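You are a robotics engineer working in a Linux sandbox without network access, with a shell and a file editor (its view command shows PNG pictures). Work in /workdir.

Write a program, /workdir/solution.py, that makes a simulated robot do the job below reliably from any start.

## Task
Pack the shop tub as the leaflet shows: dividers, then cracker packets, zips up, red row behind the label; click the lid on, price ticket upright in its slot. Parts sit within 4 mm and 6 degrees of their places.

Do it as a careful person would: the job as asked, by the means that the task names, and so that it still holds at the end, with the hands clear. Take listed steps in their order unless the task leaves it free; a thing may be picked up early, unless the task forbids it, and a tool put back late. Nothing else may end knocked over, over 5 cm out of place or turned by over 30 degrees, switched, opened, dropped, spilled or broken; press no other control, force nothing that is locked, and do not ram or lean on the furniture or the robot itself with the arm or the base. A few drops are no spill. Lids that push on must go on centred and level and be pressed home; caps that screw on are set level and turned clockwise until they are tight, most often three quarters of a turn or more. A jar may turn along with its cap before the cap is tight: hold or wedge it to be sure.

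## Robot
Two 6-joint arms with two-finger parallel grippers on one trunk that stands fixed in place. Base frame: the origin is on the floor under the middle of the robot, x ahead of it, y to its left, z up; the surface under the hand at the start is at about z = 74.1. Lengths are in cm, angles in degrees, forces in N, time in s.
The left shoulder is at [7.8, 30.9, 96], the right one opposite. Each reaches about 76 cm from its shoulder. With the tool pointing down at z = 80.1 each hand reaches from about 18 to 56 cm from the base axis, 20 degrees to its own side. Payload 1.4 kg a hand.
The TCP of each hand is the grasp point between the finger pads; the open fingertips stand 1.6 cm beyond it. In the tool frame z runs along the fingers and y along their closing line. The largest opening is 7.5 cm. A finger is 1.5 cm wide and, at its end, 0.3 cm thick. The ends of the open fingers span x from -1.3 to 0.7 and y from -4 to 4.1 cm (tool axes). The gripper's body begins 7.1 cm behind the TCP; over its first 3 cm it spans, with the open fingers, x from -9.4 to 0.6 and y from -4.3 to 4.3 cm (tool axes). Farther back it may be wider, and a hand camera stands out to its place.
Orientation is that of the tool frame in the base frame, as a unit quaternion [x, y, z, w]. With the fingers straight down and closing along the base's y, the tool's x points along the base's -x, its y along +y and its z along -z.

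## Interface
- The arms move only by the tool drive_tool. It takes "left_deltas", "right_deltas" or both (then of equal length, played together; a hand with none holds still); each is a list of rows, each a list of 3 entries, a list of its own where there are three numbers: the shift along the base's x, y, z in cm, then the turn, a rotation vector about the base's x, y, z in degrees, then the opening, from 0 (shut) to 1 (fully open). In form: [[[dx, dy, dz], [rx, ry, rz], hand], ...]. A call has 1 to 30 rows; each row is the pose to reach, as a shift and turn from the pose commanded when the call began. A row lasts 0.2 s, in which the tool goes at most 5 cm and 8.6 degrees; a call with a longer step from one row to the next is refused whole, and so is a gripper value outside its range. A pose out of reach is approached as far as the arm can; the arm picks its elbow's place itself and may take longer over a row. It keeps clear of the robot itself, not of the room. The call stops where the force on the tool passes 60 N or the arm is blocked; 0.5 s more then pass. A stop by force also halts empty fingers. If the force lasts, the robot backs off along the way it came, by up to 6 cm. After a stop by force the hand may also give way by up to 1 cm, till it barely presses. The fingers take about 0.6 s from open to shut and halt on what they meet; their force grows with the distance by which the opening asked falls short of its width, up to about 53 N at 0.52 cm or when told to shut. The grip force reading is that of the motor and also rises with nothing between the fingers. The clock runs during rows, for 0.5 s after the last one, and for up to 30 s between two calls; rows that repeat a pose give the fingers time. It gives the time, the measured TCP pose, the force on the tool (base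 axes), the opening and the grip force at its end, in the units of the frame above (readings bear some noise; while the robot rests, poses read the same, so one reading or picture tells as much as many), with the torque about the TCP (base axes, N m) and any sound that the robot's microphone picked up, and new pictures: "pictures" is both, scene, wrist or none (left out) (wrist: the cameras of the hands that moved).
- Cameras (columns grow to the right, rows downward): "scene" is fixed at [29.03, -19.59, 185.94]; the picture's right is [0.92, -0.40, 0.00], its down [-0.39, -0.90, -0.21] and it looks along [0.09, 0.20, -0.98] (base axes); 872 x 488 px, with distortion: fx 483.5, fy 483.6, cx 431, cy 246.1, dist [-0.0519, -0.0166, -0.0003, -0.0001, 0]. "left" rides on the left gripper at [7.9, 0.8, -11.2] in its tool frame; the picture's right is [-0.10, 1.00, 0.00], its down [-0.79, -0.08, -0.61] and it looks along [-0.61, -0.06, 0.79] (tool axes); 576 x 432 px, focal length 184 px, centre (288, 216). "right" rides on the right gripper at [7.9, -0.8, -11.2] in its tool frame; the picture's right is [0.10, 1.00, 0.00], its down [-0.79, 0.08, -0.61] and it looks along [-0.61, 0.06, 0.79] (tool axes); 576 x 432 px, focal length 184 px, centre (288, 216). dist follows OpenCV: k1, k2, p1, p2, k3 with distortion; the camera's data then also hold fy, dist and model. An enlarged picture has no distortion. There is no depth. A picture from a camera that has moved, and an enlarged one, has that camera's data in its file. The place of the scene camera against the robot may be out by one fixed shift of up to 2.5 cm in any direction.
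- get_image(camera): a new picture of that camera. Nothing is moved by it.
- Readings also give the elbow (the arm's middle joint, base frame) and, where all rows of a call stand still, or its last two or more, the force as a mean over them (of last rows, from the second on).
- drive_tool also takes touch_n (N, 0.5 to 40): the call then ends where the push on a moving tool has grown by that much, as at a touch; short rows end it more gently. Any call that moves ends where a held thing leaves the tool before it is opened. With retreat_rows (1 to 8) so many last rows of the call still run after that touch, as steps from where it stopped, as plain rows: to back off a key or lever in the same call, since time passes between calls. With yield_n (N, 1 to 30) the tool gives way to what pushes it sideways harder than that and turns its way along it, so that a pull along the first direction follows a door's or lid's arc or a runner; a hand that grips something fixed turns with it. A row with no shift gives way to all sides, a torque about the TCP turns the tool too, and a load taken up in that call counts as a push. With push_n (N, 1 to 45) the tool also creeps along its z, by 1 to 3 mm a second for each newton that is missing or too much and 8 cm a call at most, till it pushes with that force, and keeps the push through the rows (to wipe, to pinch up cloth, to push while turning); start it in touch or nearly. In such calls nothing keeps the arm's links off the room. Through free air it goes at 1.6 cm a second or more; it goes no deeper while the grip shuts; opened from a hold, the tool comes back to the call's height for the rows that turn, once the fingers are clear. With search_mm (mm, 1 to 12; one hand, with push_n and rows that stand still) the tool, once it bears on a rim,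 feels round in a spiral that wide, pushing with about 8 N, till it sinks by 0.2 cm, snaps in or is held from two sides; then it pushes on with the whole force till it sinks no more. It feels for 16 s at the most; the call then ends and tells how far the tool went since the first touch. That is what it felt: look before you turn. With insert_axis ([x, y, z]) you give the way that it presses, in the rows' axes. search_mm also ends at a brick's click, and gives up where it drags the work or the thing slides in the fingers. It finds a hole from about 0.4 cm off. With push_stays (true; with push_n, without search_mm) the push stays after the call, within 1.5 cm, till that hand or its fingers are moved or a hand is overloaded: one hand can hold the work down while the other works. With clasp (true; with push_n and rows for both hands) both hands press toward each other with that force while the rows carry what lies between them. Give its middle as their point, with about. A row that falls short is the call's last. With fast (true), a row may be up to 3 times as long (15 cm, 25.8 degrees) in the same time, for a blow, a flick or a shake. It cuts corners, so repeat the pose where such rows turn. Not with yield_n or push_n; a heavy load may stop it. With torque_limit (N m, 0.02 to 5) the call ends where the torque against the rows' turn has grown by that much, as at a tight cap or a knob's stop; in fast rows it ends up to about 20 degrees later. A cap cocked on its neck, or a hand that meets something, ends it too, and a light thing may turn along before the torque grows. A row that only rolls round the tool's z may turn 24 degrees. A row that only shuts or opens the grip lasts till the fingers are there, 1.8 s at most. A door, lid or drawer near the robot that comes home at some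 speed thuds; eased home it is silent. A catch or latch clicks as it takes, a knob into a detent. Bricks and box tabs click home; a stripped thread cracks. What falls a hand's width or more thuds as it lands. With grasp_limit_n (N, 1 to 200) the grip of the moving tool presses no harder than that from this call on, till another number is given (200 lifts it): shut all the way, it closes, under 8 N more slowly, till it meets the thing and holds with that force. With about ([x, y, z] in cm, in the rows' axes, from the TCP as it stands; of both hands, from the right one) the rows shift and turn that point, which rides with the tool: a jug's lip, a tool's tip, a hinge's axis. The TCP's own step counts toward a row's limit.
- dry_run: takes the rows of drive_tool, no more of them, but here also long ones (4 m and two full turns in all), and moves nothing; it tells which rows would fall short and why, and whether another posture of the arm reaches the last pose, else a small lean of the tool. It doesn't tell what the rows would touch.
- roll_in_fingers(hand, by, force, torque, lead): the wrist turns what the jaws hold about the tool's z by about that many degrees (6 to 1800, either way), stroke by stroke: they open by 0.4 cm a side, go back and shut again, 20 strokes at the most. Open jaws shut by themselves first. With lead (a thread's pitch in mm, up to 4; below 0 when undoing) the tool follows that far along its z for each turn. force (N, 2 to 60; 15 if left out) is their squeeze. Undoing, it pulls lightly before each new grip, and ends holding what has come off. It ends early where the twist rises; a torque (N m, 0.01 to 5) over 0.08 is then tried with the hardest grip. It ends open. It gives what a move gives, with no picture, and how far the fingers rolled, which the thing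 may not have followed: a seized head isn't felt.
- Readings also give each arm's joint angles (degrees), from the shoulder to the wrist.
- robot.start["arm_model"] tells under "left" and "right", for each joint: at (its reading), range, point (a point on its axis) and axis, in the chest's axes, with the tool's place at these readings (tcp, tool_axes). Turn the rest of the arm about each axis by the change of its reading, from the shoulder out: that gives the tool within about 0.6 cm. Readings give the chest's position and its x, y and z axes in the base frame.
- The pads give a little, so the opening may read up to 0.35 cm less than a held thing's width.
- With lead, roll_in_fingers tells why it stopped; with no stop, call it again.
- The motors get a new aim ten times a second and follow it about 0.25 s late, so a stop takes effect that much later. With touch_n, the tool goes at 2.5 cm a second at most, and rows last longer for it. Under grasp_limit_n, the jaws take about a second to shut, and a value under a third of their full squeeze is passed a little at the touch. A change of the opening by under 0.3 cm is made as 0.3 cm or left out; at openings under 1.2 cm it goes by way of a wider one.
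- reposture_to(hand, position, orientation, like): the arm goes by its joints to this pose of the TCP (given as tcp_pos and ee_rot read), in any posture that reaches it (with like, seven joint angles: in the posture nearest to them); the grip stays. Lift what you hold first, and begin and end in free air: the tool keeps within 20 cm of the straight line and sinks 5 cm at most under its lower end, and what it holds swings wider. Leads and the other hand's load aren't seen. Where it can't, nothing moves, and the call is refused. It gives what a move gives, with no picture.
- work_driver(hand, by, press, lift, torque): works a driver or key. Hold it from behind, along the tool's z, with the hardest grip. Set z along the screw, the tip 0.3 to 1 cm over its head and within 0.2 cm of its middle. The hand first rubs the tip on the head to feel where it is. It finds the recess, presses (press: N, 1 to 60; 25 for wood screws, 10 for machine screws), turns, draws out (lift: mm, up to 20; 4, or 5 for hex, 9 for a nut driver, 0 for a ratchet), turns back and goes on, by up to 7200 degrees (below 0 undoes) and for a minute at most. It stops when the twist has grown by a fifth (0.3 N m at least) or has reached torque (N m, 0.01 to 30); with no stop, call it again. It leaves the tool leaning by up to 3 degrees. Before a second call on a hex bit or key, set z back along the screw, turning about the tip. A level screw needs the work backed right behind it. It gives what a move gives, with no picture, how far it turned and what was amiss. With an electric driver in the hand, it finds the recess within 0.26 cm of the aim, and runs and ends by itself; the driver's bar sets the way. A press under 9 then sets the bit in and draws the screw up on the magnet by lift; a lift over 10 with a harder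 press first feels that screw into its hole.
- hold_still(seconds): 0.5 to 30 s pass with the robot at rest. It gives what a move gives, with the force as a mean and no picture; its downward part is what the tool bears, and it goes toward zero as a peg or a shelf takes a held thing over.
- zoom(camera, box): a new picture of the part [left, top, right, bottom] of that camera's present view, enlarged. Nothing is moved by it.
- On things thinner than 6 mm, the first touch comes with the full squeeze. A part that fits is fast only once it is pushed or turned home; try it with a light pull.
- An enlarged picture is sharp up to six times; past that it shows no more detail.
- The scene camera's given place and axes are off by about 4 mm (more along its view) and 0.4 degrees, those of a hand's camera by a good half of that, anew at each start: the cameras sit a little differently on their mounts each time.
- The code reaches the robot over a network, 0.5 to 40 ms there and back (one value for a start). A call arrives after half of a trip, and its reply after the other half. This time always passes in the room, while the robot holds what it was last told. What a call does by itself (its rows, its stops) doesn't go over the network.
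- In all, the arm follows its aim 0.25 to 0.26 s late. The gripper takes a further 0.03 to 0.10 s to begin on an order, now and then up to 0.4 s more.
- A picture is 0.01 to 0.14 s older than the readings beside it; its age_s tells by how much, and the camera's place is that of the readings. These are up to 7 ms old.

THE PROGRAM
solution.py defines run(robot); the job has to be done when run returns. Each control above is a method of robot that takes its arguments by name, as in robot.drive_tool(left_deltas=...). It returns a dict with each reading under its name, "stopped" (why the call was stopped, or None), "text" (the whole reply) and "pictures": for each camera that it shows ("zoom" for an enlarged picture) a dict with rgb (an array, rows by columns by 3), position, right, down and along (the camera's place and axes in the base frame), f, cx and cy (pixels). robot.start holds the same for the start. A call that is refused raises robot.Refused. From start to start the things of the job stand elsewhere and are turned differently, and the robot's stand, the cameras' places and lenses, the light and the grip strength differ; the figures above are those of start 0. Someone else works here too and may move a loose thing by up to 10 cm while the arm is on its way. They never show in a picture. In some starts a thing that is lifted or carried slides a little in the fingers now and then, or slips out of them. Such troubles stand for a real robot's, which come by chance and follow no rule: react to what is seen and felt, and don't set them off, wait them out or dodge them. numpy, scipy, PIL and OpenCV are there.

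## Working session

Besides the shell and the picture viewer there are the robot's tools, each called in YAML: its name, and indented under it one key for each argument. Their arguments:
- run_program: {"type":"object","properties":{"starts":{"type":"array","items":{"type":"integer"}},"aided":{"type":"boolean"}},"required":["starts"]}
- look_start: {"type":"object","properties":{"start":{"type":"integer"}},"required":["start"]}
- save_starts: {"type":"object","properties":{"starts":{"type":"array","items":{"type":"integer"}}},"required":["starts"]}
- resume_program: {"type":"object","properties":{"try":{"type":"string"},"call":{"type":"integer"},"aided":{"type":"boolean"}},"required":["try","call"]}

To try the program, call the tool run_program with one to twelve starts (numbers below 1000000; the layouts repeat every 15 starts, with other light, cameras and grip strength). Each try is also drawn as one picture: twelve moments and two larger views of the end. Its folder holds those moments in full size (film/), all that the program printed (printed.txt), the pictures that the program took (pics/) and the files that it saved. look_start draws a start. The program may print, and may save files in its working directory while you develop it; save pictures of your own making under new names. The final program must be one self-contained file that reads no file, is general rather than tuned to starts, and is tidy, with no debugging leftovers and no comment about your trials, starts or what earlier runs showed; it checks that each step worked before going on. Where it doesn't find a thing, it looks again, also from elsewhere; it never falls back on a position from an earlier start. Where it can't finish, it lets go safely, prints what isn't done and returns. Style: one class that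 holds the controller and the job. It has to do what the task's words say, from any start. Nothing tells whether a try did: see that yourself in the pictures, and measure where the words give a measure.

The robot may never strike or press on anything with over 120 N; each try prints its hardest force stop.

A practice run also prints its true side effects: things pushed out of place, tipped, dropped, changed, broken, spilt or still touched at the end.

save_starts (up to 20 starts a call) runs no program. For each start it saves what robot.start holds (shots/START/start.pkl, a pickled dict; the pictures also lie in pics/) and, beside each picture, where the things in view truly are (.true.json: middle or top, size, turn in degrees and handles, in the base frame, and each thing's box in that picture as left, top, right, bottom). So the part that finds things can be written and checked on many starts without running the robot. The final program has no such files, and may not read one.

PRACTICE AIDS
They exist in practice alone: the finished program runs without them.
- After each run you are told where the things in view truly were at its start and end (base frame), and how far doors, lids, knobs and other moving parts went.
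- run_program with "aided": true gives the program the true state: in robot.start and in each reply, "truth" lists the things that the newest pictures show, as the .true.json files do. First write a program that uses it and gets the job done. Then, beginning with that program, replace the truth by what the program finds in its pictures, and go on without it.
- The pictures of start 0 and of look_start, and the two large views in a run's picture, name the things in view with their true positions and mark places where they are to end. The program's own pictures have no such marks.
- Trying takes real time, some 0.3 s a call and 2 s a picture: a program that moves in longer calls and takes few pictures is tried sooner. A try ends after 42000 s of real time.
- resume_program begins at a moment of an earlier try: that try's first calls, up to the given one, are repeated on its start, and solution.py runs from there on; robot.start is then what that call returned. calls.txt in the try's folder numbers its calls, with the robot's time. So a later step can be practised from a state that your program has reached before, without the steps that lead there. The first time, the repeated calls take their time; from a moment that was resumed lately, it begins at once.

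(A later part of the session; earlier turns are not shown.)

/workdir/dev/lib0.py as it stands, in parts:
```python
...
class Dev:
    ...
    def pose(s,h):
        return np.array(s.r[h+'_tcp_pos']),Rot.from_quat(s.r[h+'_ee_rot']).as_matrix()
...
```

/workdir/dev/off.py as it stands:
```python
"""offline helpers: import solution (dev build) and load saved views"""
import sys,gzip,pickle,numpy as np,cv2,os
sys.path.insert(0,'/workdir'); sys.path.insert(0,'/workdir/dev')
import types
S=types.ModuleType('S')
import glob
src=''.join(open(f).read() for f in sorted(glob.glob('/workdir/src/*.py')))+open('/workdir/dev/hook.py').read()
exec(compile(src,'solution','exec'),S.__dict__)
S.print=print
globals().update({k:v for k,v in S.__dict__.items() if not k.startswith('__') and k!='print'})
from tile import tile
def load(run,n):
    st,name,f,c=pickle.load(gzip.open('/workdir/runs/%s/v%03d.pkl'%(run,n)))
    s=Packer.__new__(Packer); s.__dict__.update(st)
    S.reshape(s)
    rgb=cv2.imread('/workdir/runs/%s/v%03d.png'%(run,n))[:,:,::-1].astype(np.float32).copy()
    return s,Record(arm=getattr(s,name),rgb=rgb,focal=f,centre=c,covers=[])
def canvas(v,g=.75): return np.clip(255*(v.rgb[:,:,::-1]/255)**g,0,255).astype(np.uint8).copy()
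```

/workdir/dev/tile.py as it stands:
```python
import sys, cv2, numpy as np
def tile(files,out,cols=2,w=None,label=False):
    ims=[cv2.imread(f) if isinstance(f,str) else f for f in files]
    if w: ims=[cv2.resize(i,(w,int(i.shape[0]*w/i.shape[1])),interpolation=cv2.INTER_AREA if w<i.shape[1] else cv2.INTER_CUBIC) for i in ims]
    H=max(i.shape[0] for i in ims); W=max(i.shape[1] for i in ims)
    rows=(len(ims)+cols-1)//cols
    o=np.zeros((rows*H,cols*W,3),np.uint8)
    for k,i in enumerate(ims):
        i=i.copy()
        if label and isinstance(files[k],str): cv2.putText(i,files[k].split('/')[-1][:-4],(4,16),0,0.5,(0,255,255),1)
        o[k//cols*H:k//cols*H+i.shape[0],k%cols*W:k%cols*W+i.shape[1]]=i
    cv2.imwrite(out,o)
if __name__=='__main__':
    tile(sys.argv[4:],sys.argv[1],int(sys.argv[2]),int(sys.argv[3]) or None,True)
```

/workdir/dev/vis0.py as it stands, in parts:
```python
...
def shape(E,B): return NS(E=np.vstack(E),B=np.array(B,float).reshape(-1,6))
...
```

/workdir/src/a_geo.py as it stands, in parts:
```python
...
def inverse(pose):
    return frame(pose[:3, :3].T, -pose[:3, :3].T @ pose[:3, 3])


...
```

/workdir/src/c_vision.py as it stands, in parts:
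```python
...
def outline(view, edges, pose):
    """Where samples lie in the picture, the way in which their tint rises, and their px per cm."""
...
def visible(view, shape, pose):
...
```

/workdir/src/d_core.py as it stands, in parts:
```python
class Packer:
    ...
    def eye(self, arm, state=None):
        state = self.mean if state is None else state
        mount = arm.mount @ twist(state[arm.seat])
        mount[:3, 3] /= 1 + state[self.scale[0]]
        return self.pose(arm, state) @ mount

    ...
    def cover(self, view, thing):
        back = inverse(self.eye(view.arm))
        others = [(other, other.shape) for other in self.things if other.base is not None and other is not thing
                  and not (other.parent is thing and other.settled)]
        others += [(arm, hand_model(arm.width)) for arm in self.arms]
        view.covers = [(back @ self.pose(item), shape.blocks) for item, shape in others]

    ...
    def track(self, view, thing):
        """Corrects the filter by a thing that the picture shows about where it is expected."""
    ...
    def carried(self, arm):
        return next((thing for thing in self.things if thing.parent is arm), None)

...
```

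View /workdir/dev/t.png

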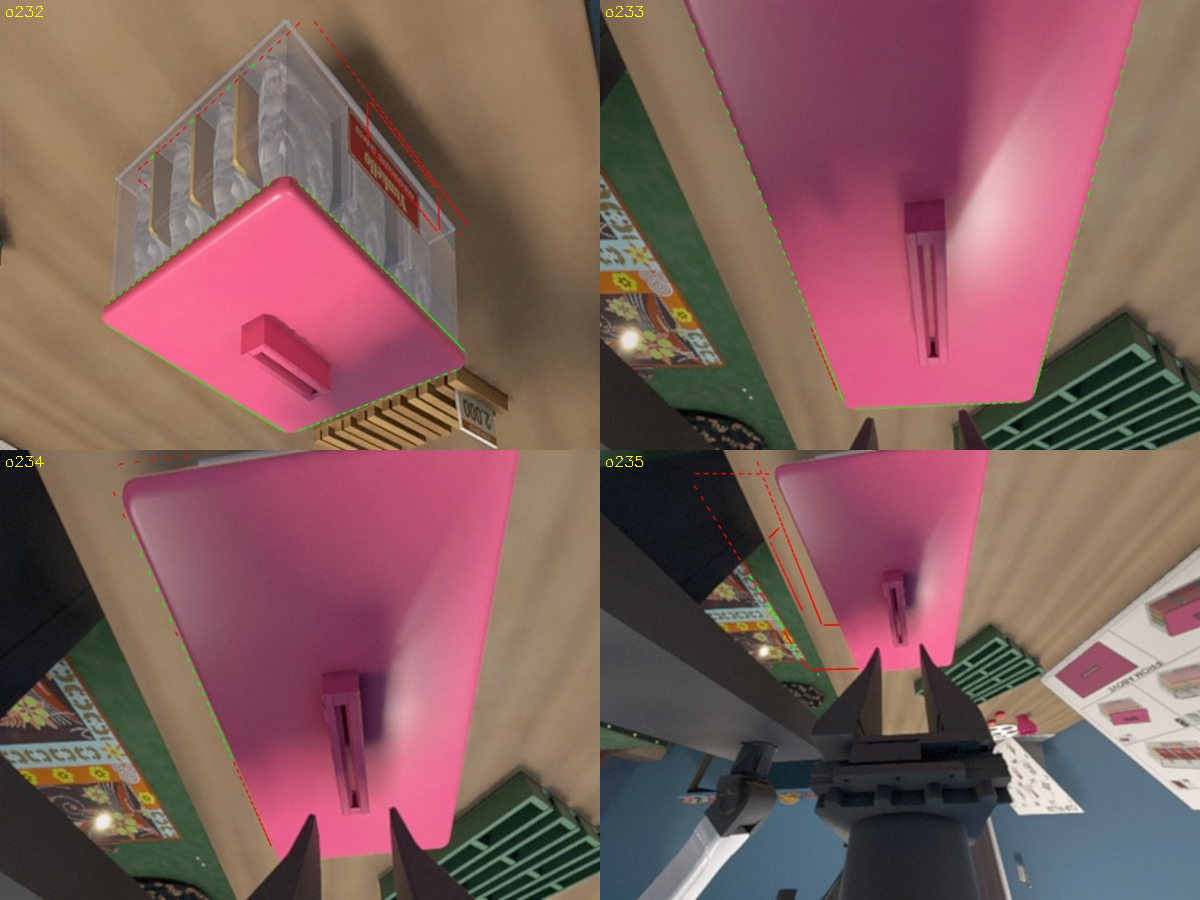

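```bash
cd /workdir && awk '/=== STEP 20/{f=1} f' runs/029_start18/log.txt | cut -c1-150 | head -34; echo; awk '/=== STEP 4/{f=1} f' runs/029_start22/log.txt | grep -v miss | cut -c1-150 | head -50 | tail -32
```

```text
=== STEP 20 lid
t637.0 r [ 28.   -25.   106.02] err [0.02 0.03 0.06 0.11 0.07 0.17] w 1.15 F [0.3 0.  0.2]   
t641.0 l [ 54.67  32.65 104.22] err [-0.02 -0.06  0.16 -0.17 -0.23 -0.44] w 7.49 F [-2.6  0.1 -1.6]   
  v193 l cand 0.5s [ 79.5   34.75  73.14 -74.85] lid ok sc 1.00 n 116 sur 2.3 d [0. 0. 0. 0. 0. 0.] f 510
  v194 l cand 0.5s [ 79.31  34.69  73.32 -74.87] lid ok sc 0.81 n 94 sur 1.1 d [0. 0. 0. 0. 0. 0.] f 884
t652.9 l [74.   34.8  80.38] err [ 0.13  0.12 -0.08  0.14 -0.1  -0.06] w 0.0 F [-1.6 -0.6  0.4]   
  v195 l JOLT lid ok sc 0.97 n 97 sur 2.2 d [ 0.36 -0.07 -0.27 -0.23  0.29  0.49] f 308
t654.2 l [73.85 34.31 77.39] err [-0.22  0.1  -0.02 -0.03  0.06 -0.48] w 0.0 F [-1.4  0.5  0.5]   
t656.1 l [74.32 34.32 75.64] err [ 0.24  0.1   0.67  0.22 -1.18 -0.15] w 0.0 F [ 1.5 -0.4 -0.2] {'touch_n': 5} stopped in row 1 (left hand): the force
t660.2 l [66.72 33.88 74.39] err [ 1.47  0.13 -1.29  1.02 -4.4  -0.47] w 0.0 F [3.5 0.5 3.4] {'push_n': 6}  
t661.9 l [65.03 33.66 79.12] err [-1.77 -0.22 -2.3  -1.18  5.58  0.62] w 0.0 F [ 0.6 -0.2 -0.3]   
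  v196 l track lid FAIL sc 0.21 n 20 sur 0.8 d [ 1.14  0.21  0.11  0.14 -0.06 -0.84] f 308
  v197 l cand 1.1s [ 79.95  33.93  73.45 -74.15] lid ok sc 1.00 n 101 sur 0.5 d [0. 0. 0. 0. 0. 0.] f 184
  v198 l cand 0.3s [ 79.82  33.92  73.49 -74.02] lid ok sc 0.93 n 95 sur 0.9 d [0. 0. 0. 0. 0. 0.] f 301
t671.1 l [74.3  34.17 80.85] err [ 0.05  0.16  0.33 -0.03 -0.37  0.23] w 0.0 F [-1.6 -0.3 -0.3]   
  v199 l track lid ok sc 0.94 n 91 sur 3.3 d [-0.15 -0.2  -0.14 -0.22  0.21 -0.35] f 308
t672.4 l [74.23 33.95 77.37] err [ 0.1  -0.08 -0.08 -0.22  0.29  0.22] w 0.0 F [-1.1 -0.1 -0.1]   
t674.2 l [74.41 34.09 75.69] err [ 0.26  0.06  0.72  0.43 -0.61 -0.29] w 0.0 F [-1.  -0.2  0.8] {'touch_n': 5} stopped in row 1 (left hand): the force
t678.4 l [66.99 33.67 74.4 ] err [ 1.68  0.02 -1.34  1.23 -5.   -0.75] w 0.0 F [ 3.5 -0.5  3.3] {'push_n': 6}  
t680.1 l [65.19 33.5  79.15] err [-1.89 -0.19 -2.28 -1.26  5.79  0.64] w 0.0 F [-0.7 -0.2 -0.6]   
  v200 l track lid FAIL sc 0.23 n 21 sur 0.5 d [ 0.84  0.12  0.08  0.1  -0.04 -0.91] f 308
  v201 l cand 0.5s [ 79.86  33.98  73.5  -73.82] lid ok sc 1.00 n 98 sur 0.4 d [0. 0. 0. 0. 0. 0.] f 184
  v202 l cand 0.3s [ 79.75  33.97  73.54 -73.76] lid ok sc 0.92 n 90 sur 0.6 d [0. 0. 0. 0. 0. 0.] f 301
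t689.2 l [74.22 34.13 80.81] err [ 0.06  0.09  0.26 -0.16 -0.05 -0.05] w 0.0 F [-2.3 -1.2  0.3]   
  v203 l track lid ok sc 0.95 n 93 sur 2.7 d [ 0.06 -0.21 -0.12 -0.17  0.16 -0.57] f 308
t690.4 l [73.88 33.95 77.36] err [-0.17 -0.02 -0.08 -0.26  0.01  0.17] w 0.0 F [1.3 1.1 0.1]   
t692.2 l [74.31 34.14 75.8 ] err [ 0.23  0.17  0.82  0.1  -0.65 -0.07] w 0.0 F [ 3.6 -0.2 -0.4] {'touch_n': 5} stopped in row 1 (left hand): the force
t696.3 l [66.83 33.7  74.44] err [ 1.61  0.04 -1.43  1.26 -5.19 -0.79] w 0.0 F [ 2.  -0.4  4.3] {'push_n': 6}  
t698.0 l [65.05 33.56 79.32] err [-1.87 -0.14 -2.14 -1.23  5.69  0.74] w 0.0 F [ 1.   0.6 -0.2]   
  v204 l track lid FAIL sc 0.28 n 28 sur 0.5 d [ 0.98  0.37  0.    0.01  0.   -0.54] f 308
  v205 l cand 0.6s [ 79.76  34.11  73.53 -73.78] lid ok sc 1.00 n 97 sur 0.9 d [0. 0. 0. 0. 0. 0.] f 184
  v206 l cand 0.4s [ 79.49  34.4   73.64 -74.18] lid ok sc 0.98 n 93 sur 0.1 d [0. 0. 0. 0. 0. 0.] f 301
t706.9 l [73.83 34.46 80.72] err [-0.04 -0.02  0.1  -0.02 -0.12 -0.06] w 0.0 F [-1.   0.3  0.7]   
  v207 l track lid ok sc 0.93 n 91 sur 0.8 d [ 0.24 -0.05 -0.03 -0.05 -0.06 -0.15] f 308

  v065 l track tub ok sc 0.86 n 150 sur 2.7 d [-0.03  0.08  0.02  0.01 -0.1   0.12] f 288
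  v065 l track long divider FAIL sc 0.56 n 34 sur 0.9 d [ 0.24  0.01  0.02 -0.03 -0.21 -0.27] f 288
t228.4 l [39.07  0.87 88.38] err [-0.01 -0.48  3.29 -1.38 -0.   -0.52] w 0.08 F [ 1.5 -1.3  1.1] {'touch_n': 8} stopped in row 1 (left hand): the forc
  v066 r track tub ok sc 0.94 n 158 sur 0.8 d [ 0.04  0.03 -0.02  0.01 -0.04 -0.04] f 632
  v066 r track long divider FAIL sc 0.55 n 53 sur 2.1 d [ 0.2   0.06 -0.16  0.22  1.09  0.3 ] f 632
  v067 l track tub ok sc 0.85 n 142 sur 0.7 d [ 0.11  0.    0.03  0.02 -0.11 -0.05] f 282
  v067 l track long divider FAIL sc 0.55 n 32 sur 1.0 d [ 0.26  0.01  0.02  0.   -0.38 -0.23] f 282
t230.8 l [39.03  1.79 89.02] err [-0.04  0.44 -0.15  1.31 -0.01  0.26] w 0.08 F [ 0.1  0.7 -0.3]   
t232.5 l [39.11  1.45 89.32] err [0.05 0.06 0.17 0.29 0.07 0.13] w 0.08 F [ 0.6  0.2 -0.1]   
  v068 r track tub ok sc 0.95 n 160 sur 0.1 d [ 0.    0.   -0.    0.    0.   -0.01] f 577
  v068 r track long divider ok sc 0.62 n 61 sur 2.2 d [ 0.2   0.06 -0.14  0.23  1.11  0.4 ] f 577
t234.0 l [39.05  1.63 89.19] err [-0.   -0.01 -0.1  -0.04  0.06  0.17] w 0.08 F [ 1.6  0.1 -0.3] {'touch_n': 8}  
  v069 r track tub ok sc 0.95 n 159 sur 0.0 d [ 0. -0. -0. -0.  0. -0.] f 603
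  v069 r track long divider FAIL sc 0.57 n 57 sur 1.4 d [-0.02 -0.06 -0.13 -0.02  0.2  -0.09] f 603
  v070 l track tub ok sc 0.85 n 149 sur 2.5 d [ 0.17  0.15  0.14  0.12 -0.36  0.1 ] f 282
  v070 l track long divider FAIL sc 0.57 n 33 sur 1.2 d [ 0.07  0.04  0.01  0.02 -0.24 -0.2 ] f 282
t237.6 l [39.1   1.65 85.38] err [-0.02  0.04  0.19  0.05 -0.04  0.12] w 0.08 F [-0.3 -0.2  0.8] {'touch_n': 8}  
  v071 r track tub ok sc 0.95 n 173 sur 0.5 d [ 0.01  0.   -0.    0.   -0.   -0.02] f 663
  v071 r track long divider FAIL sc 0.50 n 49 sur 0.6 d [ 0.05 -0.06 -0.07 -0.21 -0.17 -0.02] f 663
  v072 l track tub ok sc 0.85 n 138 sur 0.7 d [ 0.13  0.05  0.04  0.08 -0.17 -0.02] f 288
  v072 l track long divider FAIL sc 0.56 n 33 sur 0.9 d [ 0.06  0.03  0.01  0.01 -0.2  -0.19] f 288
t241.5 l [39.07  1.57 79.72] err [-0.05 -0.02 -0.02  0.13 -0.22 -0.13] w 0.08 F [0.  0.  0.2] {'touch_n': 8}  
  v073 r track tub ok sc 0.95 n 157 sur 0.3 d [ 0.01  0.   -0.   -0.   -0.   -0.01] f 698
  v073 r track long divider ok sc 0.61 n 41 sur 0.1 d [ 0.01 -0.01 -0.02  0.07 -0.02 -0.01] f 698
  v074 l JOLT tub ok sc 0.79 n 85 sur 0.5 d [ 0.16 -0.05 -0.03  0.05  0.06 -0.1 ] f 265
  v074 l track long divider FAIL sc 0.54 n 29 sur 0.8 d [ 0.04  0.02  0.   -0.1  -0.14 -0.15] f 265
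t243.8 l [39.02  1.5  79.34] err [ 0.03  0.05  0.24 -0.02 -0.28 -0.03] w 0.08 F [-1.4  1.3  5.3] {'touch_n': 8}  
t245.0 l [38.94  1.54 79.08] err [-0.07  0.04 -0.26 -0.15  0.64 -0.09] w 1.18 F [-1.  -0.4 -0.3]   
t246.7 l [39.03  1.37 86.92] err [ 0.07 -0.17 -0.16 -0.17 -0.17 -0.06] w 1.18 F [-0.7  0.5 -0.5]   
  v075 r track tub ok sc 0.96 n 176 sur 6.2 d [-0.14  0.14  0.01  0.    0.   -0.06] f 698
  v075 r track long divider ok sc 0.66 n 71 sur 0.2 d [ 0.03  0.02  0.06 -0.14  0.47 -0.19] f 698
  v076 l track tub ok sc 0.85 n 141 sur 1.4 d [ 0.15  0.01  0.11  0.04 -0.28 -0.14] f 308
```

```bash
cd /workdir && python3 dev/tile.py dev/t.png 2 600 runs/029_start18/o19[56].jpg runs/029_start22/o06[67].jpg; grep -c . runs/029_start18/log.txt; grep -E "cand.*lid" runs/029_start18/log.txt | cut -c1-70 | awk 'NR%2==0' | tail -22; grep -E "rack" runs/029_start22/log.txt | cut -c1-120 | head -24
```

```text
919
  v198 l cand 0.3s [ 79.82  33.92  73.49 -74.02] lid ok sc 0.93 n 95 s
  v202 l cand 0.3s [ 79.75  33.97  73.54 -73.76] lid ok sc 0.92 n 90 s
  v206 l cand 0.4s [ 79.49  34.4   73.64 -74.18] lid ok sc 0.98 n 93 s
  v210 l cand 0.6s [ 79.6   34.05  73.6  -73.71] lid ok sc 0.99 n 100 
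  v214 l cand 0.7s [ 79.51  34.14  73.65 -73.5 ] lid ok sc 0.98 n 96 s
  v218 l cand 0.7s [ 79.43  33.93  73.61 -73.6 ] lid ok sc 0.95 n 93 s
  v222 l cand 0.3s [ 79.37  34.03  73.57 -73.61] lid ok sc 0.97 n 95 s
  v226 l cand 0.3s [ 79.34  33.92  73.66 -73.66] lid ok sc 0.95 n 93 s
  v228 l cand 0.4s [ 79.23  34.33  73.56 -73.97] lid ok sc 1.00 n 116 
  v232 l cand 0.3s [ 79.1   34.    73.57 -73.43] lid ok sc 0.99 n 99 s
  v236 l cand 0.4s [ 78.91  34.1   73.52 -73.02] lid ok sc 1.00 n 96 s
  v240 l cand 0.9s [ 78.91  34.04  73.68 -73.39] lid ok sc 0.97 n 95 s
  v244 l cand 0.4s [ 78.86  33.96  73.66 -73.26] lid ok sc 0.95 n 93 s
  v248 l cand 0.5s [ 78.67  34.05  73.68 -73.25] lid ok sc 0.98 n 96 s
  v252 l cand 0.4s [ 78.35  33.99  73.63 -72.42] lid ok sc 0.96 n 95 s
  v256 l cand 0.5s [ 78.2   34.13  73.66 -72.19] lid ok sc 0.99 n 98 s
  v260 l cand 0.4s [ 77.89  34.14  73.63 -71.81] lid ok sc 0.98 n 95 s
  v262 l cand 0.4s [ 77.8   34.23  73.49 -72.15] lid ok sc 1.00 n 116 
  v266 l cand 0.4s [ 77.94  33.99  73.61 -71.99] lid ok sc 0.97 n 96 s
  v270 l cand 0.4s [ 77.47  34.03  73.64 -71.39] lid ok sc 0.99 n 96 s
  v274 l cand 0.3s [ 76.99  34.09  73.61 -71.45] lid ok sc 0.99 n 96 s
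  v278 l cand 0.3s [ 74.76  34.54  73.59 -64.35] lid ok sc 1.00 n 98 s
  v003 r track tray ok sc 0.88 n 158 sur 0.4 d [-0.09  0.19  0.09  0.34  0.01  0.11] f 390
  v004 r track tray ok sc 0.90 n 234 sur 3.1 d [-0.42 -0.42 -0.13 -0.28  0.32  0.05] f 368
  v005 r track tray ok sc 0.80 n 268 sur 2.0 d [ 0.16 -0.05 -0.01  0.21  0.46 -0.44] f 358
  v006 r track tray ok sc 0.78 n 144 sur 1.3 d [ 0.24  0.25 -0.    0.23 -0.12 -0.29] f 349
  v007 r track tray ok sc 0.98 n 148 sur 0.9 d [-0.15 -0.02 -0.01 -0.23  0.05  0.02] f 577
  v008 r track tray ok sc 0.95 n 168 sur 0.7 d [ 0.16  0.09  0.02  0.07 -0.09 -0.21] f 603
  v010 r track tray ok sc 0.85 n 220 sur 0.5 d [ 0.13  0.05  0.    0.03 -0.1  -0.16] f 474
  v012 r track tray ok sc 0.96 n 145 sur 0.4 d [-0.12 -0.07 -0.03 -0.07  0.07  0.16] f 577
  v014 r track tray ok sc 0.86 n 220 sur 0.2 d [ 0.09  0.   -0.01 -0.01 -0.05 -0.12] f 379
  v016 r track tray ok sc 1.00 n 163 sur 0.4 d [-0.16 -0.02  0.02 -0.01  0.13  0.08] f 553
  v018 r track tray ok sc 0.96 n 139 sur 0.4 d [-0.15 -0.05 -0.03 -0.08  0.16  0.06] f 663
  v022 l cand 4.9s [ 46.43  41.17  74.48 -87.21] rack ok sc 0.81 n 390 sur 0.9 d [0. 0. 0. 0. 0. 0.] f 229
  v023 l cand 4.5s [ 46.5   41.27  74.47 -86.94] rack ok sc 0.82 n 395 sur 1.3 d [0. 0. 0. 0. 0. 0.] f 553
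  v024 l track rack ok sc 0.82 n 375 sur 0.3 d [-0.19 -0.21 -0.05 -0.21  0.18  0.13] f 577
  v025 l track rack ok sc 0.79 n 405 sur 1.0 d [-0.22 -0.14 -0.02 -0.18  0.   -0.06] f 428
  v026 l track rack ok sc 0.77 n 419 sur 1.9 d [ 0.18 -0.08  0.05 -0.2   0.05 -0.27] f 510
  v027 l track rack ok sc 0.82 n 394 sur 0.7 d [ 0.06  0.02  0.04  0.21  0.04 -0.02] f 457
  v028 l track rack ok sc 0.85 n 391 sur 0.5 d [-0.19 -0.04 -0.04 -0.04  0.22  0.07] f 737
  v033 l track tub ok sc 0.88 n 191 sur 2.1 d [-0.06 -0.07  0.09  0.09 -0.29  0.13] f 358
  v034 l track tub ok sc 0.91 n 200 sur 2.4 d [ 0.11  0.11  0.2  -0.04 -0.43  0.23] f 414
  v035 r track tub ok sc 0.96 n 213 sur 2.5 d [-1.16  1.01 -0.25 -0.18 -0.16  0.9 ] f 632
  v036 l track rack ok sc 0.79 n 429 sur 1.9 d [-0.04 -0.3  -0.2  -0.48 -0.07  0.11] f 316
  v037 r track tub ok sc 0.95 n 191 sur 0.0 d [-0.    0.   -0.   -0.    0.01  0.01] f 632
  v037 r track short divider ok sc 0.75 n 50 sur 0.6 d [ 0.11  0.06 -0.19  0.26  0.11  0.21] f 632
```

View /workdir/dev/t.png

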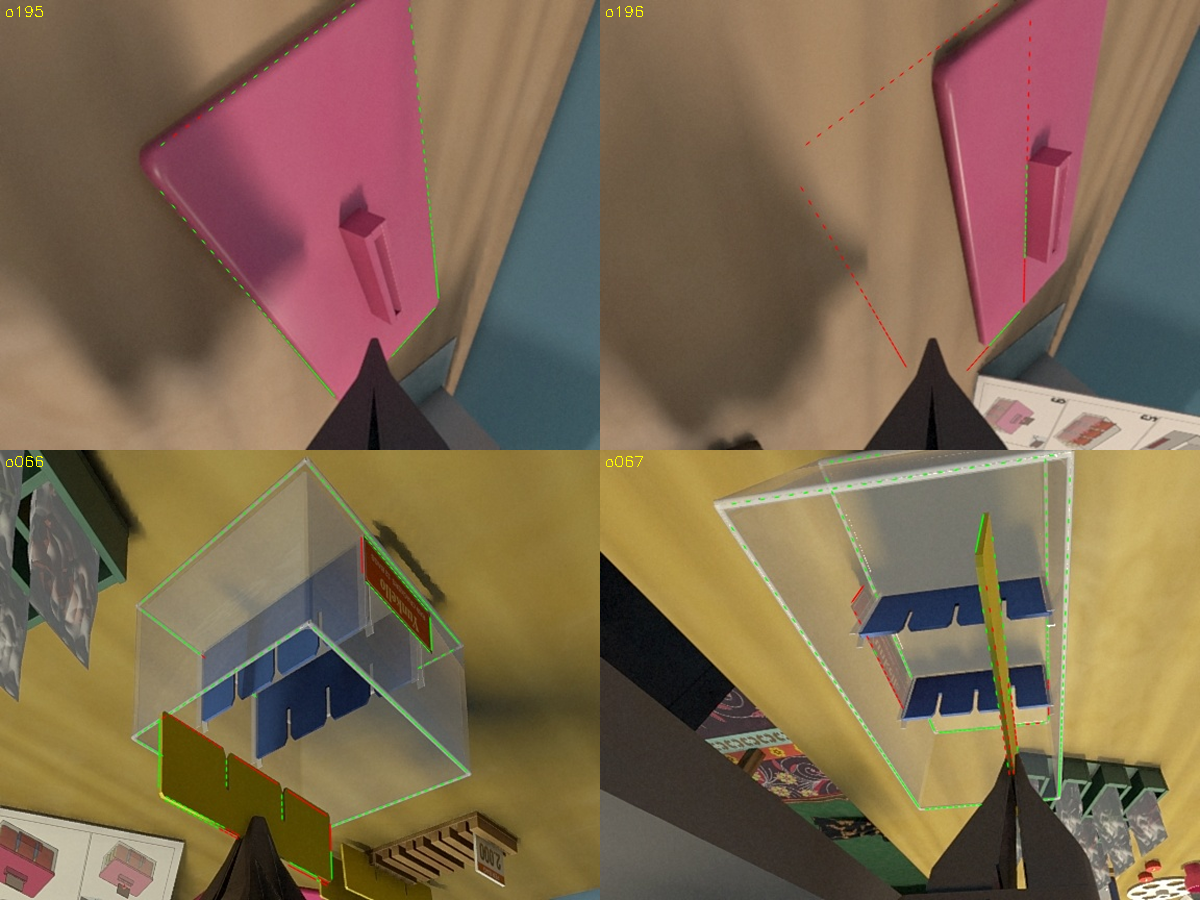

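```bash
cd /workdir && awk '/=== STEP 5/{f=1} f' runs/029_start22/log.txt | grep -E "rack|^t" | cut -c1-110 | head -8; echo ---23; awk '/=== STEP 12/{f=1} f' runs/029_start23/log.txt | cut -c1-175 | head -42
```

```text
t252.2 l [47.61 39.97 84.49] err [0.01 0.12 0.19 0.06 0.18 0.18] w 2.1 F [-0.1 -0.2  0.1]   
  v077 l track rack FAIL sc 0.43 n 125 sur 1.4 d [ 0.13 -0.06 -0.14 -0.14 -0.12 -0.02] f 340
  v078 l cand 4.3s [ 45.05  39.38  73.56 -84.86] rack ok sc 0.41 n 121 sur 0.6 d [0. 0. 0. 0. 0. 0.] f 184
  v079 l cand 4.5s [ 45.03  39.38  73.51 -85.02] rack ok sc 0.44 n 129 sur 1.3 d [0. 0. 0. 0. 0. 0.] f 288
t261.8 l [ 32.49  37.69 102.54] err [ 0.03  0.04 -0.    0.11  0.18  0.08] w 7.48 F [ 0.7 -0.1  0.6]   
  v080 l cand 2.8s [ 44.81  39.74  73.52 -85.31] rack ok sc 0.50 n 141 sur 0.6 d [0. 0. 0. 0. 0. 0.] f 428
  v081 l cand 3.3s [ 44.81  39.73  73.51 -85.31] rack ok sc 0.49 n 138 sur 0.7 d [0. 0. 0. 0. 0. 0.] f 698
t270.3 l [47.4  39.99 84.25] err [-0.04  0.01  0.06  0.11  0.23  0.04] w 2.07 F [-0.8  0.   0.4]   
---23
=== STEP 12 orange packet
t511.1 r [ 55.87 -40.96  89.09] err [0.02 0.06 0.08 0.2  0.35 0.08] w 2.37 F [-3.   0.4 -1. ]   
  v171 r track tray ok sc 0.75 n 274 sur 1.7 d [ 0.14 -0.12 -0.13 -0.22 -0.28  0.09] f 474
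t512.9 r [ 55.92 -40.99  86.5 ] err [ 0.13  0.05  0.17 -0.11 -0.38 -0.01] w 2.37 F [-2.   0.9 -0.5]   
t514.5 r [ 55.43 -41.1   83.69] err [-0.39 -0.08 -0.23  0.1   0.52 -0.19] w 2.37 F [1.1 1.1 0.3] {'touch_n': 12}  
t515.2 r [ 56.03 -41.12  84.02] err [ 0.2  -0.1   0.11  0.11 -0.22 -0.11] w 2.37 F [-3.7  1.2 -1.2]   
t517.1 r [ 55.69 -41.05  84.01] err [-0.34  0.06 -0.02 -0.06  0.4   0.05] w 0.04 F [ 1.9 -0.6  3.8] {'grasp_limit_n': 12}  
t518.7 r [ 55.89 -41.01  90.93] err [ 0.21  0.06 -0.07 -0.04 -0.15  0.06] w 0.04 F [ 2.  -0.6  0.3]   
t524.4 r [36.08  4.83 93.92] err [ 0.05 -0.13  0.07 -0.04 -0.07 -0.25] w 0.04 F [0.7 0.8 0.4]   
  v172 l track tub ok sc 0.88 n 157 sur 0.0 d [ 0.  0.  0. -0. -0. -0.] f 577
  v172 l JOLT orange packet ok sc 0.81 n 58 sur 0.3 d [-0.35 -0.04 -0.25 -0.1   1.04  0.07] f 577
t525.9 r [36.08  4.89 94.17] err [ 0.06  0.08  0.1   0.42 -0.31  0.3 ] w 0.04 F [-1.4 -0.2 -0.1] {'touch_n': 8}  
  v173 l track tub ok sc 0.87 n 155 sur 0.0 d [ 0.  0.  0. -0.  0. -0.] f 603
  v173 l track orange packet ok sc 0.72 n 51 sur 0.4 d [-0.04  0.05  0.08  0.1   0.07 -0.02] f 603
  v174 r track tub ok sc 0.82 n 78 sur 0.4 d [-0.05 -0.02  0.08  0.05  0.06  0.04] f 332
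  v174 r track orange packet ok sc 0.53 n 26 sur 0.1 d [ 0.02  0.   -0.01  0.   -0.1  -0.12] f 332
   miss [-0.13  0.19  0.13  0.34  0.46  0.11] own [-0.34 -0.01 -0.15 -0.05  1.1  -0.08]
t530.1 r [35.91  5.05 89.05] err [-0.04  0.24  4.44  0.38 -0.12  0.23] w 0.04 F [-0.8 -1.4 -0.3] {'touch_n': 8} stopped in row 3 (right hand): the force on the tool changed by
  v175 l track tub ok sc 0.80 n 142 sur 0.0 d [-0.  0.  0. -0.  0.  0.] f 663
  v176 r track tub ok sc 0.97 n 79 sur 0.2 d [ 0.01  0.02  0.04  0.02  0.02 -0.09] f 241
   miss [-0.31 -0.1   4.36  0.06  0.34  0.32] own [-0.34 -0.01 -0.14 -0.05  1.11 -0.09]
t531.6 r [35.78  4.71 94.22] err [-0.25 -0.11  0.2   0.03  0.32  0.05] w 0.04 F [-0.7 -0.8 -1.6]   
t533.3 r [36.14  4.67 93.75] err [ 0.14 -0.14 -0.26 -0.38  0.24 -0.06] w 0.04 F [ 0.6 -0.1  0.2]   
  v177 l track tub ok sc 0.91 n 163 sur 0.0 d [ 0.  0.  0. -0.  0. -0.] f 577
  v177 l JOLT orange packet ok sc 0.78 n 55 sur 0.4 d [ 0.6  -0.01 -0.    0.01 -3.72 -0.02] f 577
t534.7 r [36.14  4.79 93.99] err [ 0.12  0.   -0.03 -0.42 -0.41 -0.36] w 0.04 F [1.4 1.6 0.9] {'touch_n': 8}  
  v178 l track tub ok sc 0.90 n 160 sur 0.0 d [ 0.  0.  0. -0. -0. -0.] f 603
  v178 l track orange packet ok sc 0.76 n 54 sur 0.1 d [ 0.07 -0.04 -0.02 -0.08 -0.37 -0.03] f 603
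  v179 r track tub ok sc 0.85 n 76 sur 0.4 d [ 0.    0.01  0.06  0.03  0.04 -0.08] f 332
  v179 r JOLT orange packet ok sc 0.76 n 40 sur 0.2 d [ 0.29  0.05  0.11  0.3  -1.31  0.02] f 332
   miss [ 0.41  0.2   0.08  0.67 -2.09 -0.32] own [ 0.58  0.05  0.03  0.28 -4.21 -0.14]
t536.6 r [36.03  4.74 93.91] err [-0.   -0.12  0.05  0.17  0.26  0.11] w 0.04 F [0.4 1.7 0.5] {'touch_n': 8}  
  v180 l track tub ok sc 0.87 n 155 sur 0.0 d [ 0.  0.  0. -0.  0. -0.] f 603
  v180 l JOLT orange packet ok sc 0.79 n 56 sur 0.2 d [-0.24 -0.05 -0.16 -0.13  0.92 -0.22] f 603
  v181 r track tub ok sc 0.85 n 75 sur 0.3 d [ 0.03 -0.03  0.04 -0.03 -0.   -0.07] f 316
  v181 r track orange packet ok sc 0.67 n 34 sur 0.0 d [ 0.01  0.    0.    0.04 -0.06 -0.02] f 316
   miss [-0.14 -0.06 -0.09 -0.33  1.07 -0.14] own [ 0.39  0.02 -0.1   0.2  -3.33 -0.43]
t542.1 r [36.21  5.21 86.27] err [ 0.21  0.4   1.65  1.72 -0.39  0.07] w 0.04 F [0.1 1.8 0.2] {'touch_n': 8} stopped in row 4 (right hand): the force on the tool changed by as
  v182 l track tub ok sc 0.78 n 126 sur 0.1 d [ 0.  0.  0. -0.  0. -0.] f 663
  v183 r track tub ok sc 0.96 n 77 sur 0.2 d [ 0.01  0.03  0.05  0.03  0.03 -0.1 ] f 184
   miss [-0.7   0.24  1.63  0.37  1.72  0.08] own [ 0.4   0.02 -0.1   0.2  -3.32 -0.44]
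t544.0 r [35.91  4.8  93.71] err [-0.14  0.01 -0.28 -0.88  0.33  0.34] w 0.04 F [-1.1 -0.2 -3.5]   
```

save_starts:
  starts: [30,31,32,33,34,35,36,37,38,39,40,41,42,43,44,45,46,47,48,49]

```text
shots/30: start.pkl, pics/000_scene.true.json, pics/000_right.true.json, pics/000_left.true.json
shots/31: start.pkl, pics/000_scene.true.json, pics/000_right.true.json, pics/000_left.true.json
shots/32: start.pkl, pics/000_scene.true.json, pics/000_right.true.json, pics/000_left.true.json
shots/33: start.pkl, pics/000_scene.true.json, pics/000_right.true.json, pics/000_left.true.json
shots/34: start.pkl, pics/000_scene.true.json, pics/000_right.true.json, pics/000_left.true.json
shots/35: start.pkl, pics/000_scene.true.json, pics/000_right.true.json, pics/000_left.true.json
shots/36: start.pkl, pics/000_scene.true.json, pics/000_right.true.json, pics/000_left.true.json
shots/37: start.pkl, pics/000_scene.true.json, pics/000_right.true.json, pics/000_left.true.json
shots/38: start.pkl, pics/000_scene.true.json, pics/000_right.true.json, pics/000_left.true.json
shots/39: start.pkl, pics/000_scene.true.json, pics/000_right.true.json, pics/000_left.true.json
shots/40: start.pkl, pics/000_scene.true.json, pics/000_right.true.json, pics/000_left.true.json
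shots/41: start.pkl, pics/000_scene.true.json, pics/000_right.true.json, pics/000_left.true.json
shots/42: start.pkl, pics/000_scene.true.json, pics/000_right.true.json, pics/000_left.true.json
shots/43: start.pkl, pics/000_scene.true.json, pics/000_right.true.json, pics/000_left.true.json
shots/44: start.pkl, pics/000_scene.true.json, pics/000_right.true.json, pics/000_left.true.json
shots/45: start.pkl, pics/000_scene.true.json, pics/000_right.true.json, pics/000_left.true.json
shots/46: start.pkl, pics/000_scene.true.json, pics/000_right.true.json, pics/000_left.true.json
shots/47: start.pkl, pics/000_scene.true.json, pics/000_right.true.json, pics/000_left.true.json
shots/48: start.pkl, pics/000_scene.true.json, pics/000_right.true.json, pics/000_left.true.json
shots/49: start.pkl, pics/000_scene.true.json, pics/000_right.true.json, pics/000_left.true.json
```

```bash
cd /workdir && python3 - <<'EOF'
import cv2,numpy as np
ims=[]
for s in list(range(15))+list(range(30,50)):
    im=cv2.imread(f'shots/{s}/pics/000_scene.png')[60:360,300:700]; im=cv2.resize(im,(200,150),interpolation=cv2.INTER_AREA)
    cv2.putText(im,str(s),(2,14),0,.5,(0,255,255),1); ims.append(im)
cv2.imwrite('dev/t.png',np.vstack([np.hstack(ims[i:i+5]) for i in range(0,35,5)]))
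EOF
awk '/^t544.0/{f=1} f' runs/029_start23/log.txt | cut -c1-165 | head -22
```

```text
t544.0 r [35.91  4.8  93.71] err [-0.14  0.01 -0.28 -0.88  0.33  0.34] w 0.04 F [-1.1 -0.2 -3.5]   
t545.8 r [35.95  4.63 93.64] err [-0.08 -0.17 -0.33 -0.47  0.08  0.05] w 0.04 F [-0.7 -1.2 -3.7]   
  v184 l track tub FAIL sc 0.03 n 6 sur 0.0 d [ 0. -0.  0.  0. -0. -0.] f 577
  v185 l cand 0.6s [ 40.28 -10.32  73.86 -89.84] tub ok sc 0.22 n 37 sur 0.0 d [0. 0. 0. 0. 0. 0.] f 379
  v186 l cand 0.7s [ 41.5  -10.64  73.86 -99.4 ] tub ok sc 0.29 n 50 sur 0.0 d [0. 0. 0. 0. 0. 0.] f 698
t550.0 l [ 29.1   14.57 105.31] err [ 3.92 12.75  2.79 -7.37 -2.18 -4.37] w 7.51 F [ 1.  -0.4  1.2]  stopped in row 10 (left hand): the arm was blocked (arm near the
Traceback (most recent call last):
  File "solution.py", line 1439, in logged
    try: return step()
                ~~~~^^
  File "solution.py", line 1479, in wrapped
    try: return step()
                ~~~~^^
  File "solution.py", line 1276, in set_packet
    self.insert(packet, place, stages, sigmas((.4, .4, .4), (5, 5, 6)))
    ~~~~~~~~~~~^^^^^^^^^^^^^^^^^^^^^^^^^^^^^^^^^^^^^^^^^^^^^^^^^^^^^^^^
  File "solution.py", line 1252, in insert
    goal = self.carry(part, place, rise)
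  File "solution.py", line 1219, in carry
    self.locate(self.other(arm), tub, part)
    ~~~~~~~~~~~^^^^^^^^^^^^^^^^^^^^^^^^^^^^
  File "solution.py", line 984, in locate
```

View /workdir/dev/t.png

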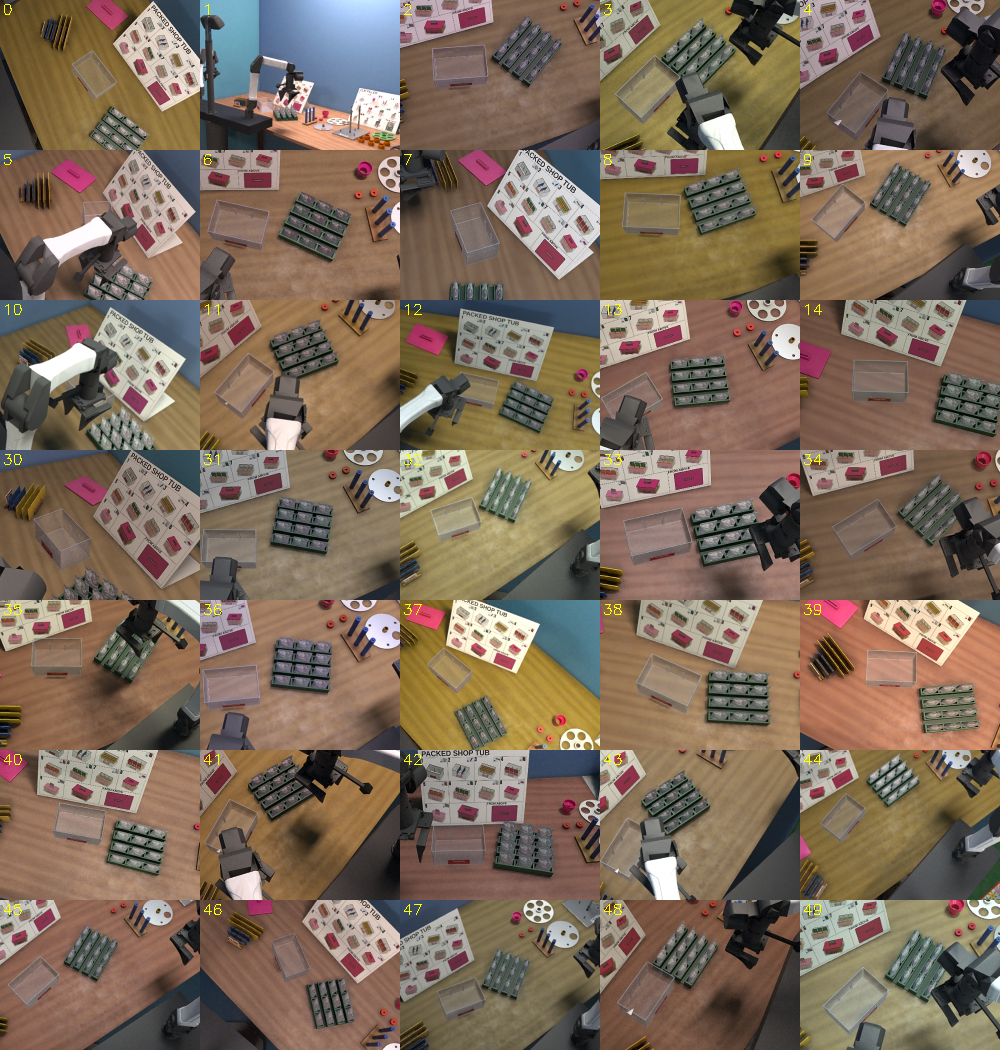

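```bash
cd /workdir && R=runs/029_start23; python3 dev/tile.py dev/t.png 2 640 $R/o173.jpg $R/o174.jpg $R/o175.jpg $R/o176.jpg $R/o182.jpg $R/o183.jpg
```

```text
(no output)
```

View /workdir/dev/t.png

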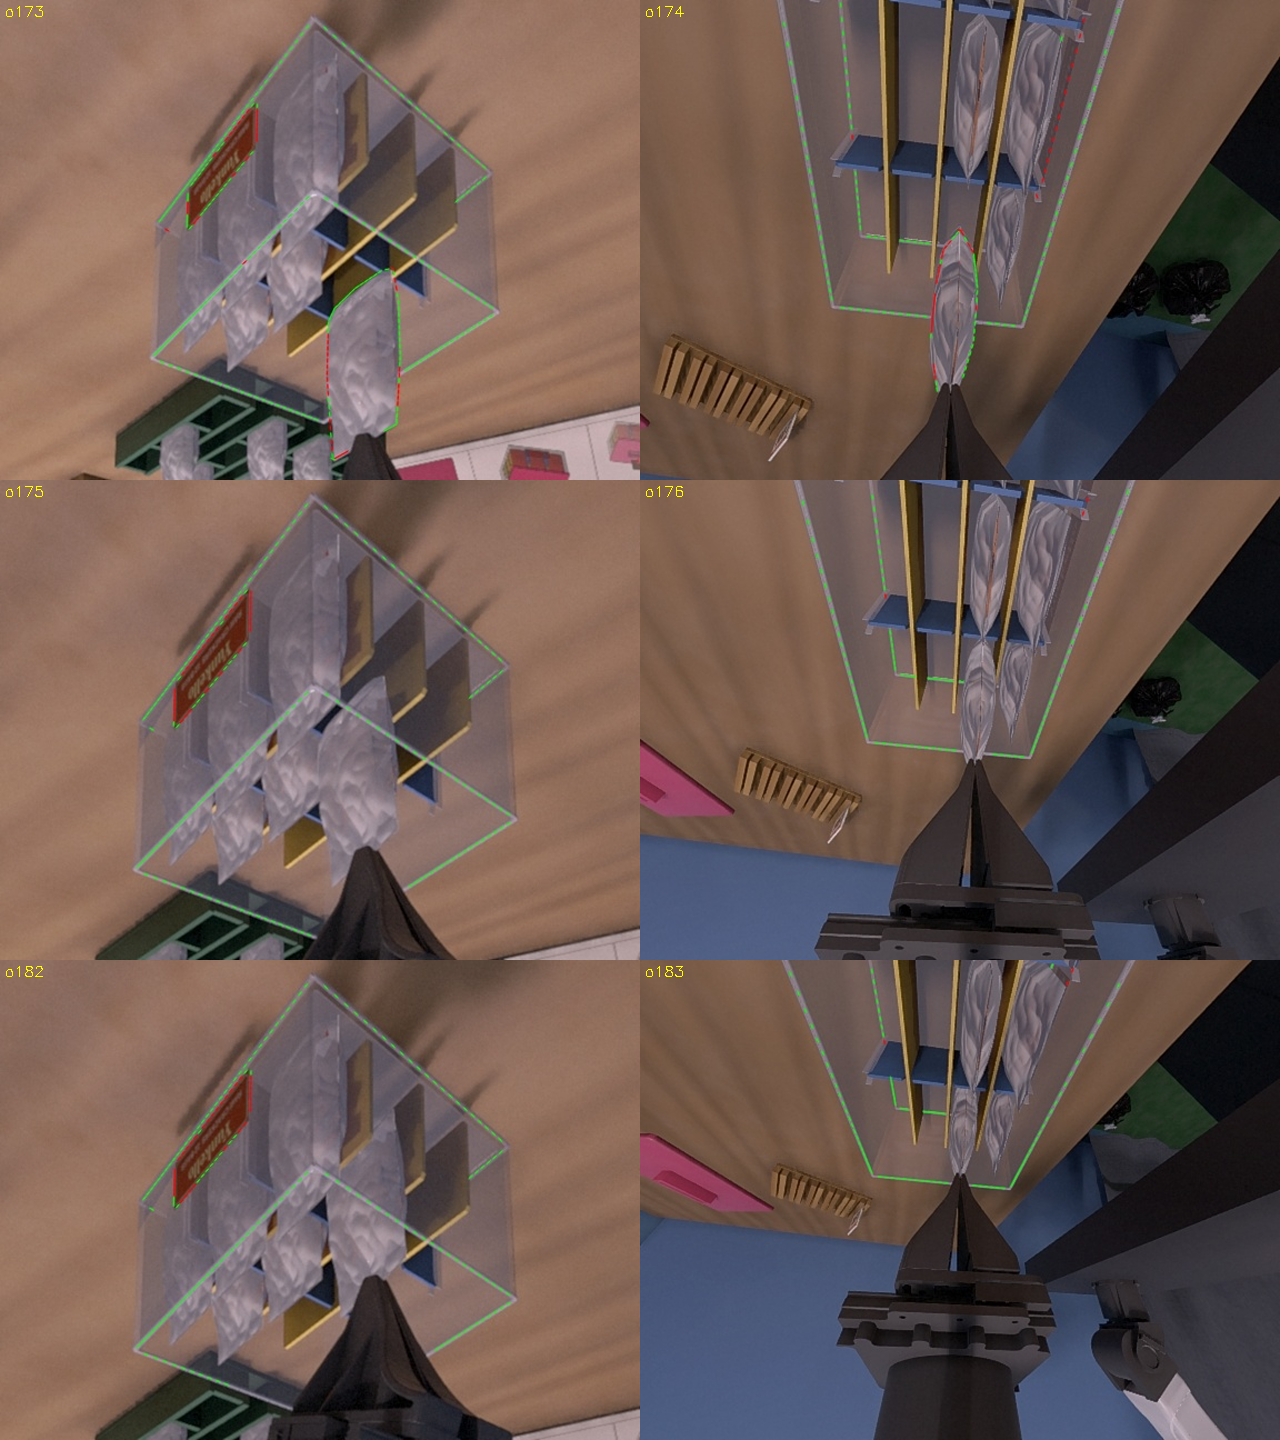

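```bash
cd /workdir && cat > dev/zoomfit.py <<'EOF'
from off import *
def crop(run,n,pick=None,k=3,pad=25,after=True):
    s,v=load(run,n); part=s.carried(s.right) or s.carried(s.left) if pick is None else pick(s)
    if after: s.track(v,s.tub); s.track(v,part)
    P=inverse(s.eye(v.arm))@s.pose(part); s.cover(v,part); e=visible(v,part.shape,P); x,nn,sc,_=outline(v,e,P)
    im=canvas(v); lo=np.maximum(x.min(0)-pad,0).astype(int); hi=(x.max(0)+pad).astype(int); im=im[lo[1]:hi[1],lo[0]:hi[0]]
    k=640/max(im.shape[:2]); im=cv2.resize(im,None,fx=k,fy=k,interpolation=cv2.INTER_CUBIC)
    for a in (x-lo+.5)*k-.5: cv2.circle(im,tuple((a*16).astype(int)),20,(0,255,0),-1,cv2.LINE_AA,4)
    im=np.pad(im,((0,640-im.shape[0]),(0,4),(0,0))); cv2.putText(im,str(n),(2,14),0,.5,(0,255,255),1); return im
if __name__=='__main__':
    cv2.imwrite('/workdir/dev/t.png',np.hstack([crop(sys.argv[1],abs(int(n)),after=int(n)>0) for n in sys.argv[2:]]))
EOF
cd dev && python3 zoomfit.py 029_start23 -172 173 -175
```

```text
(no output)
```

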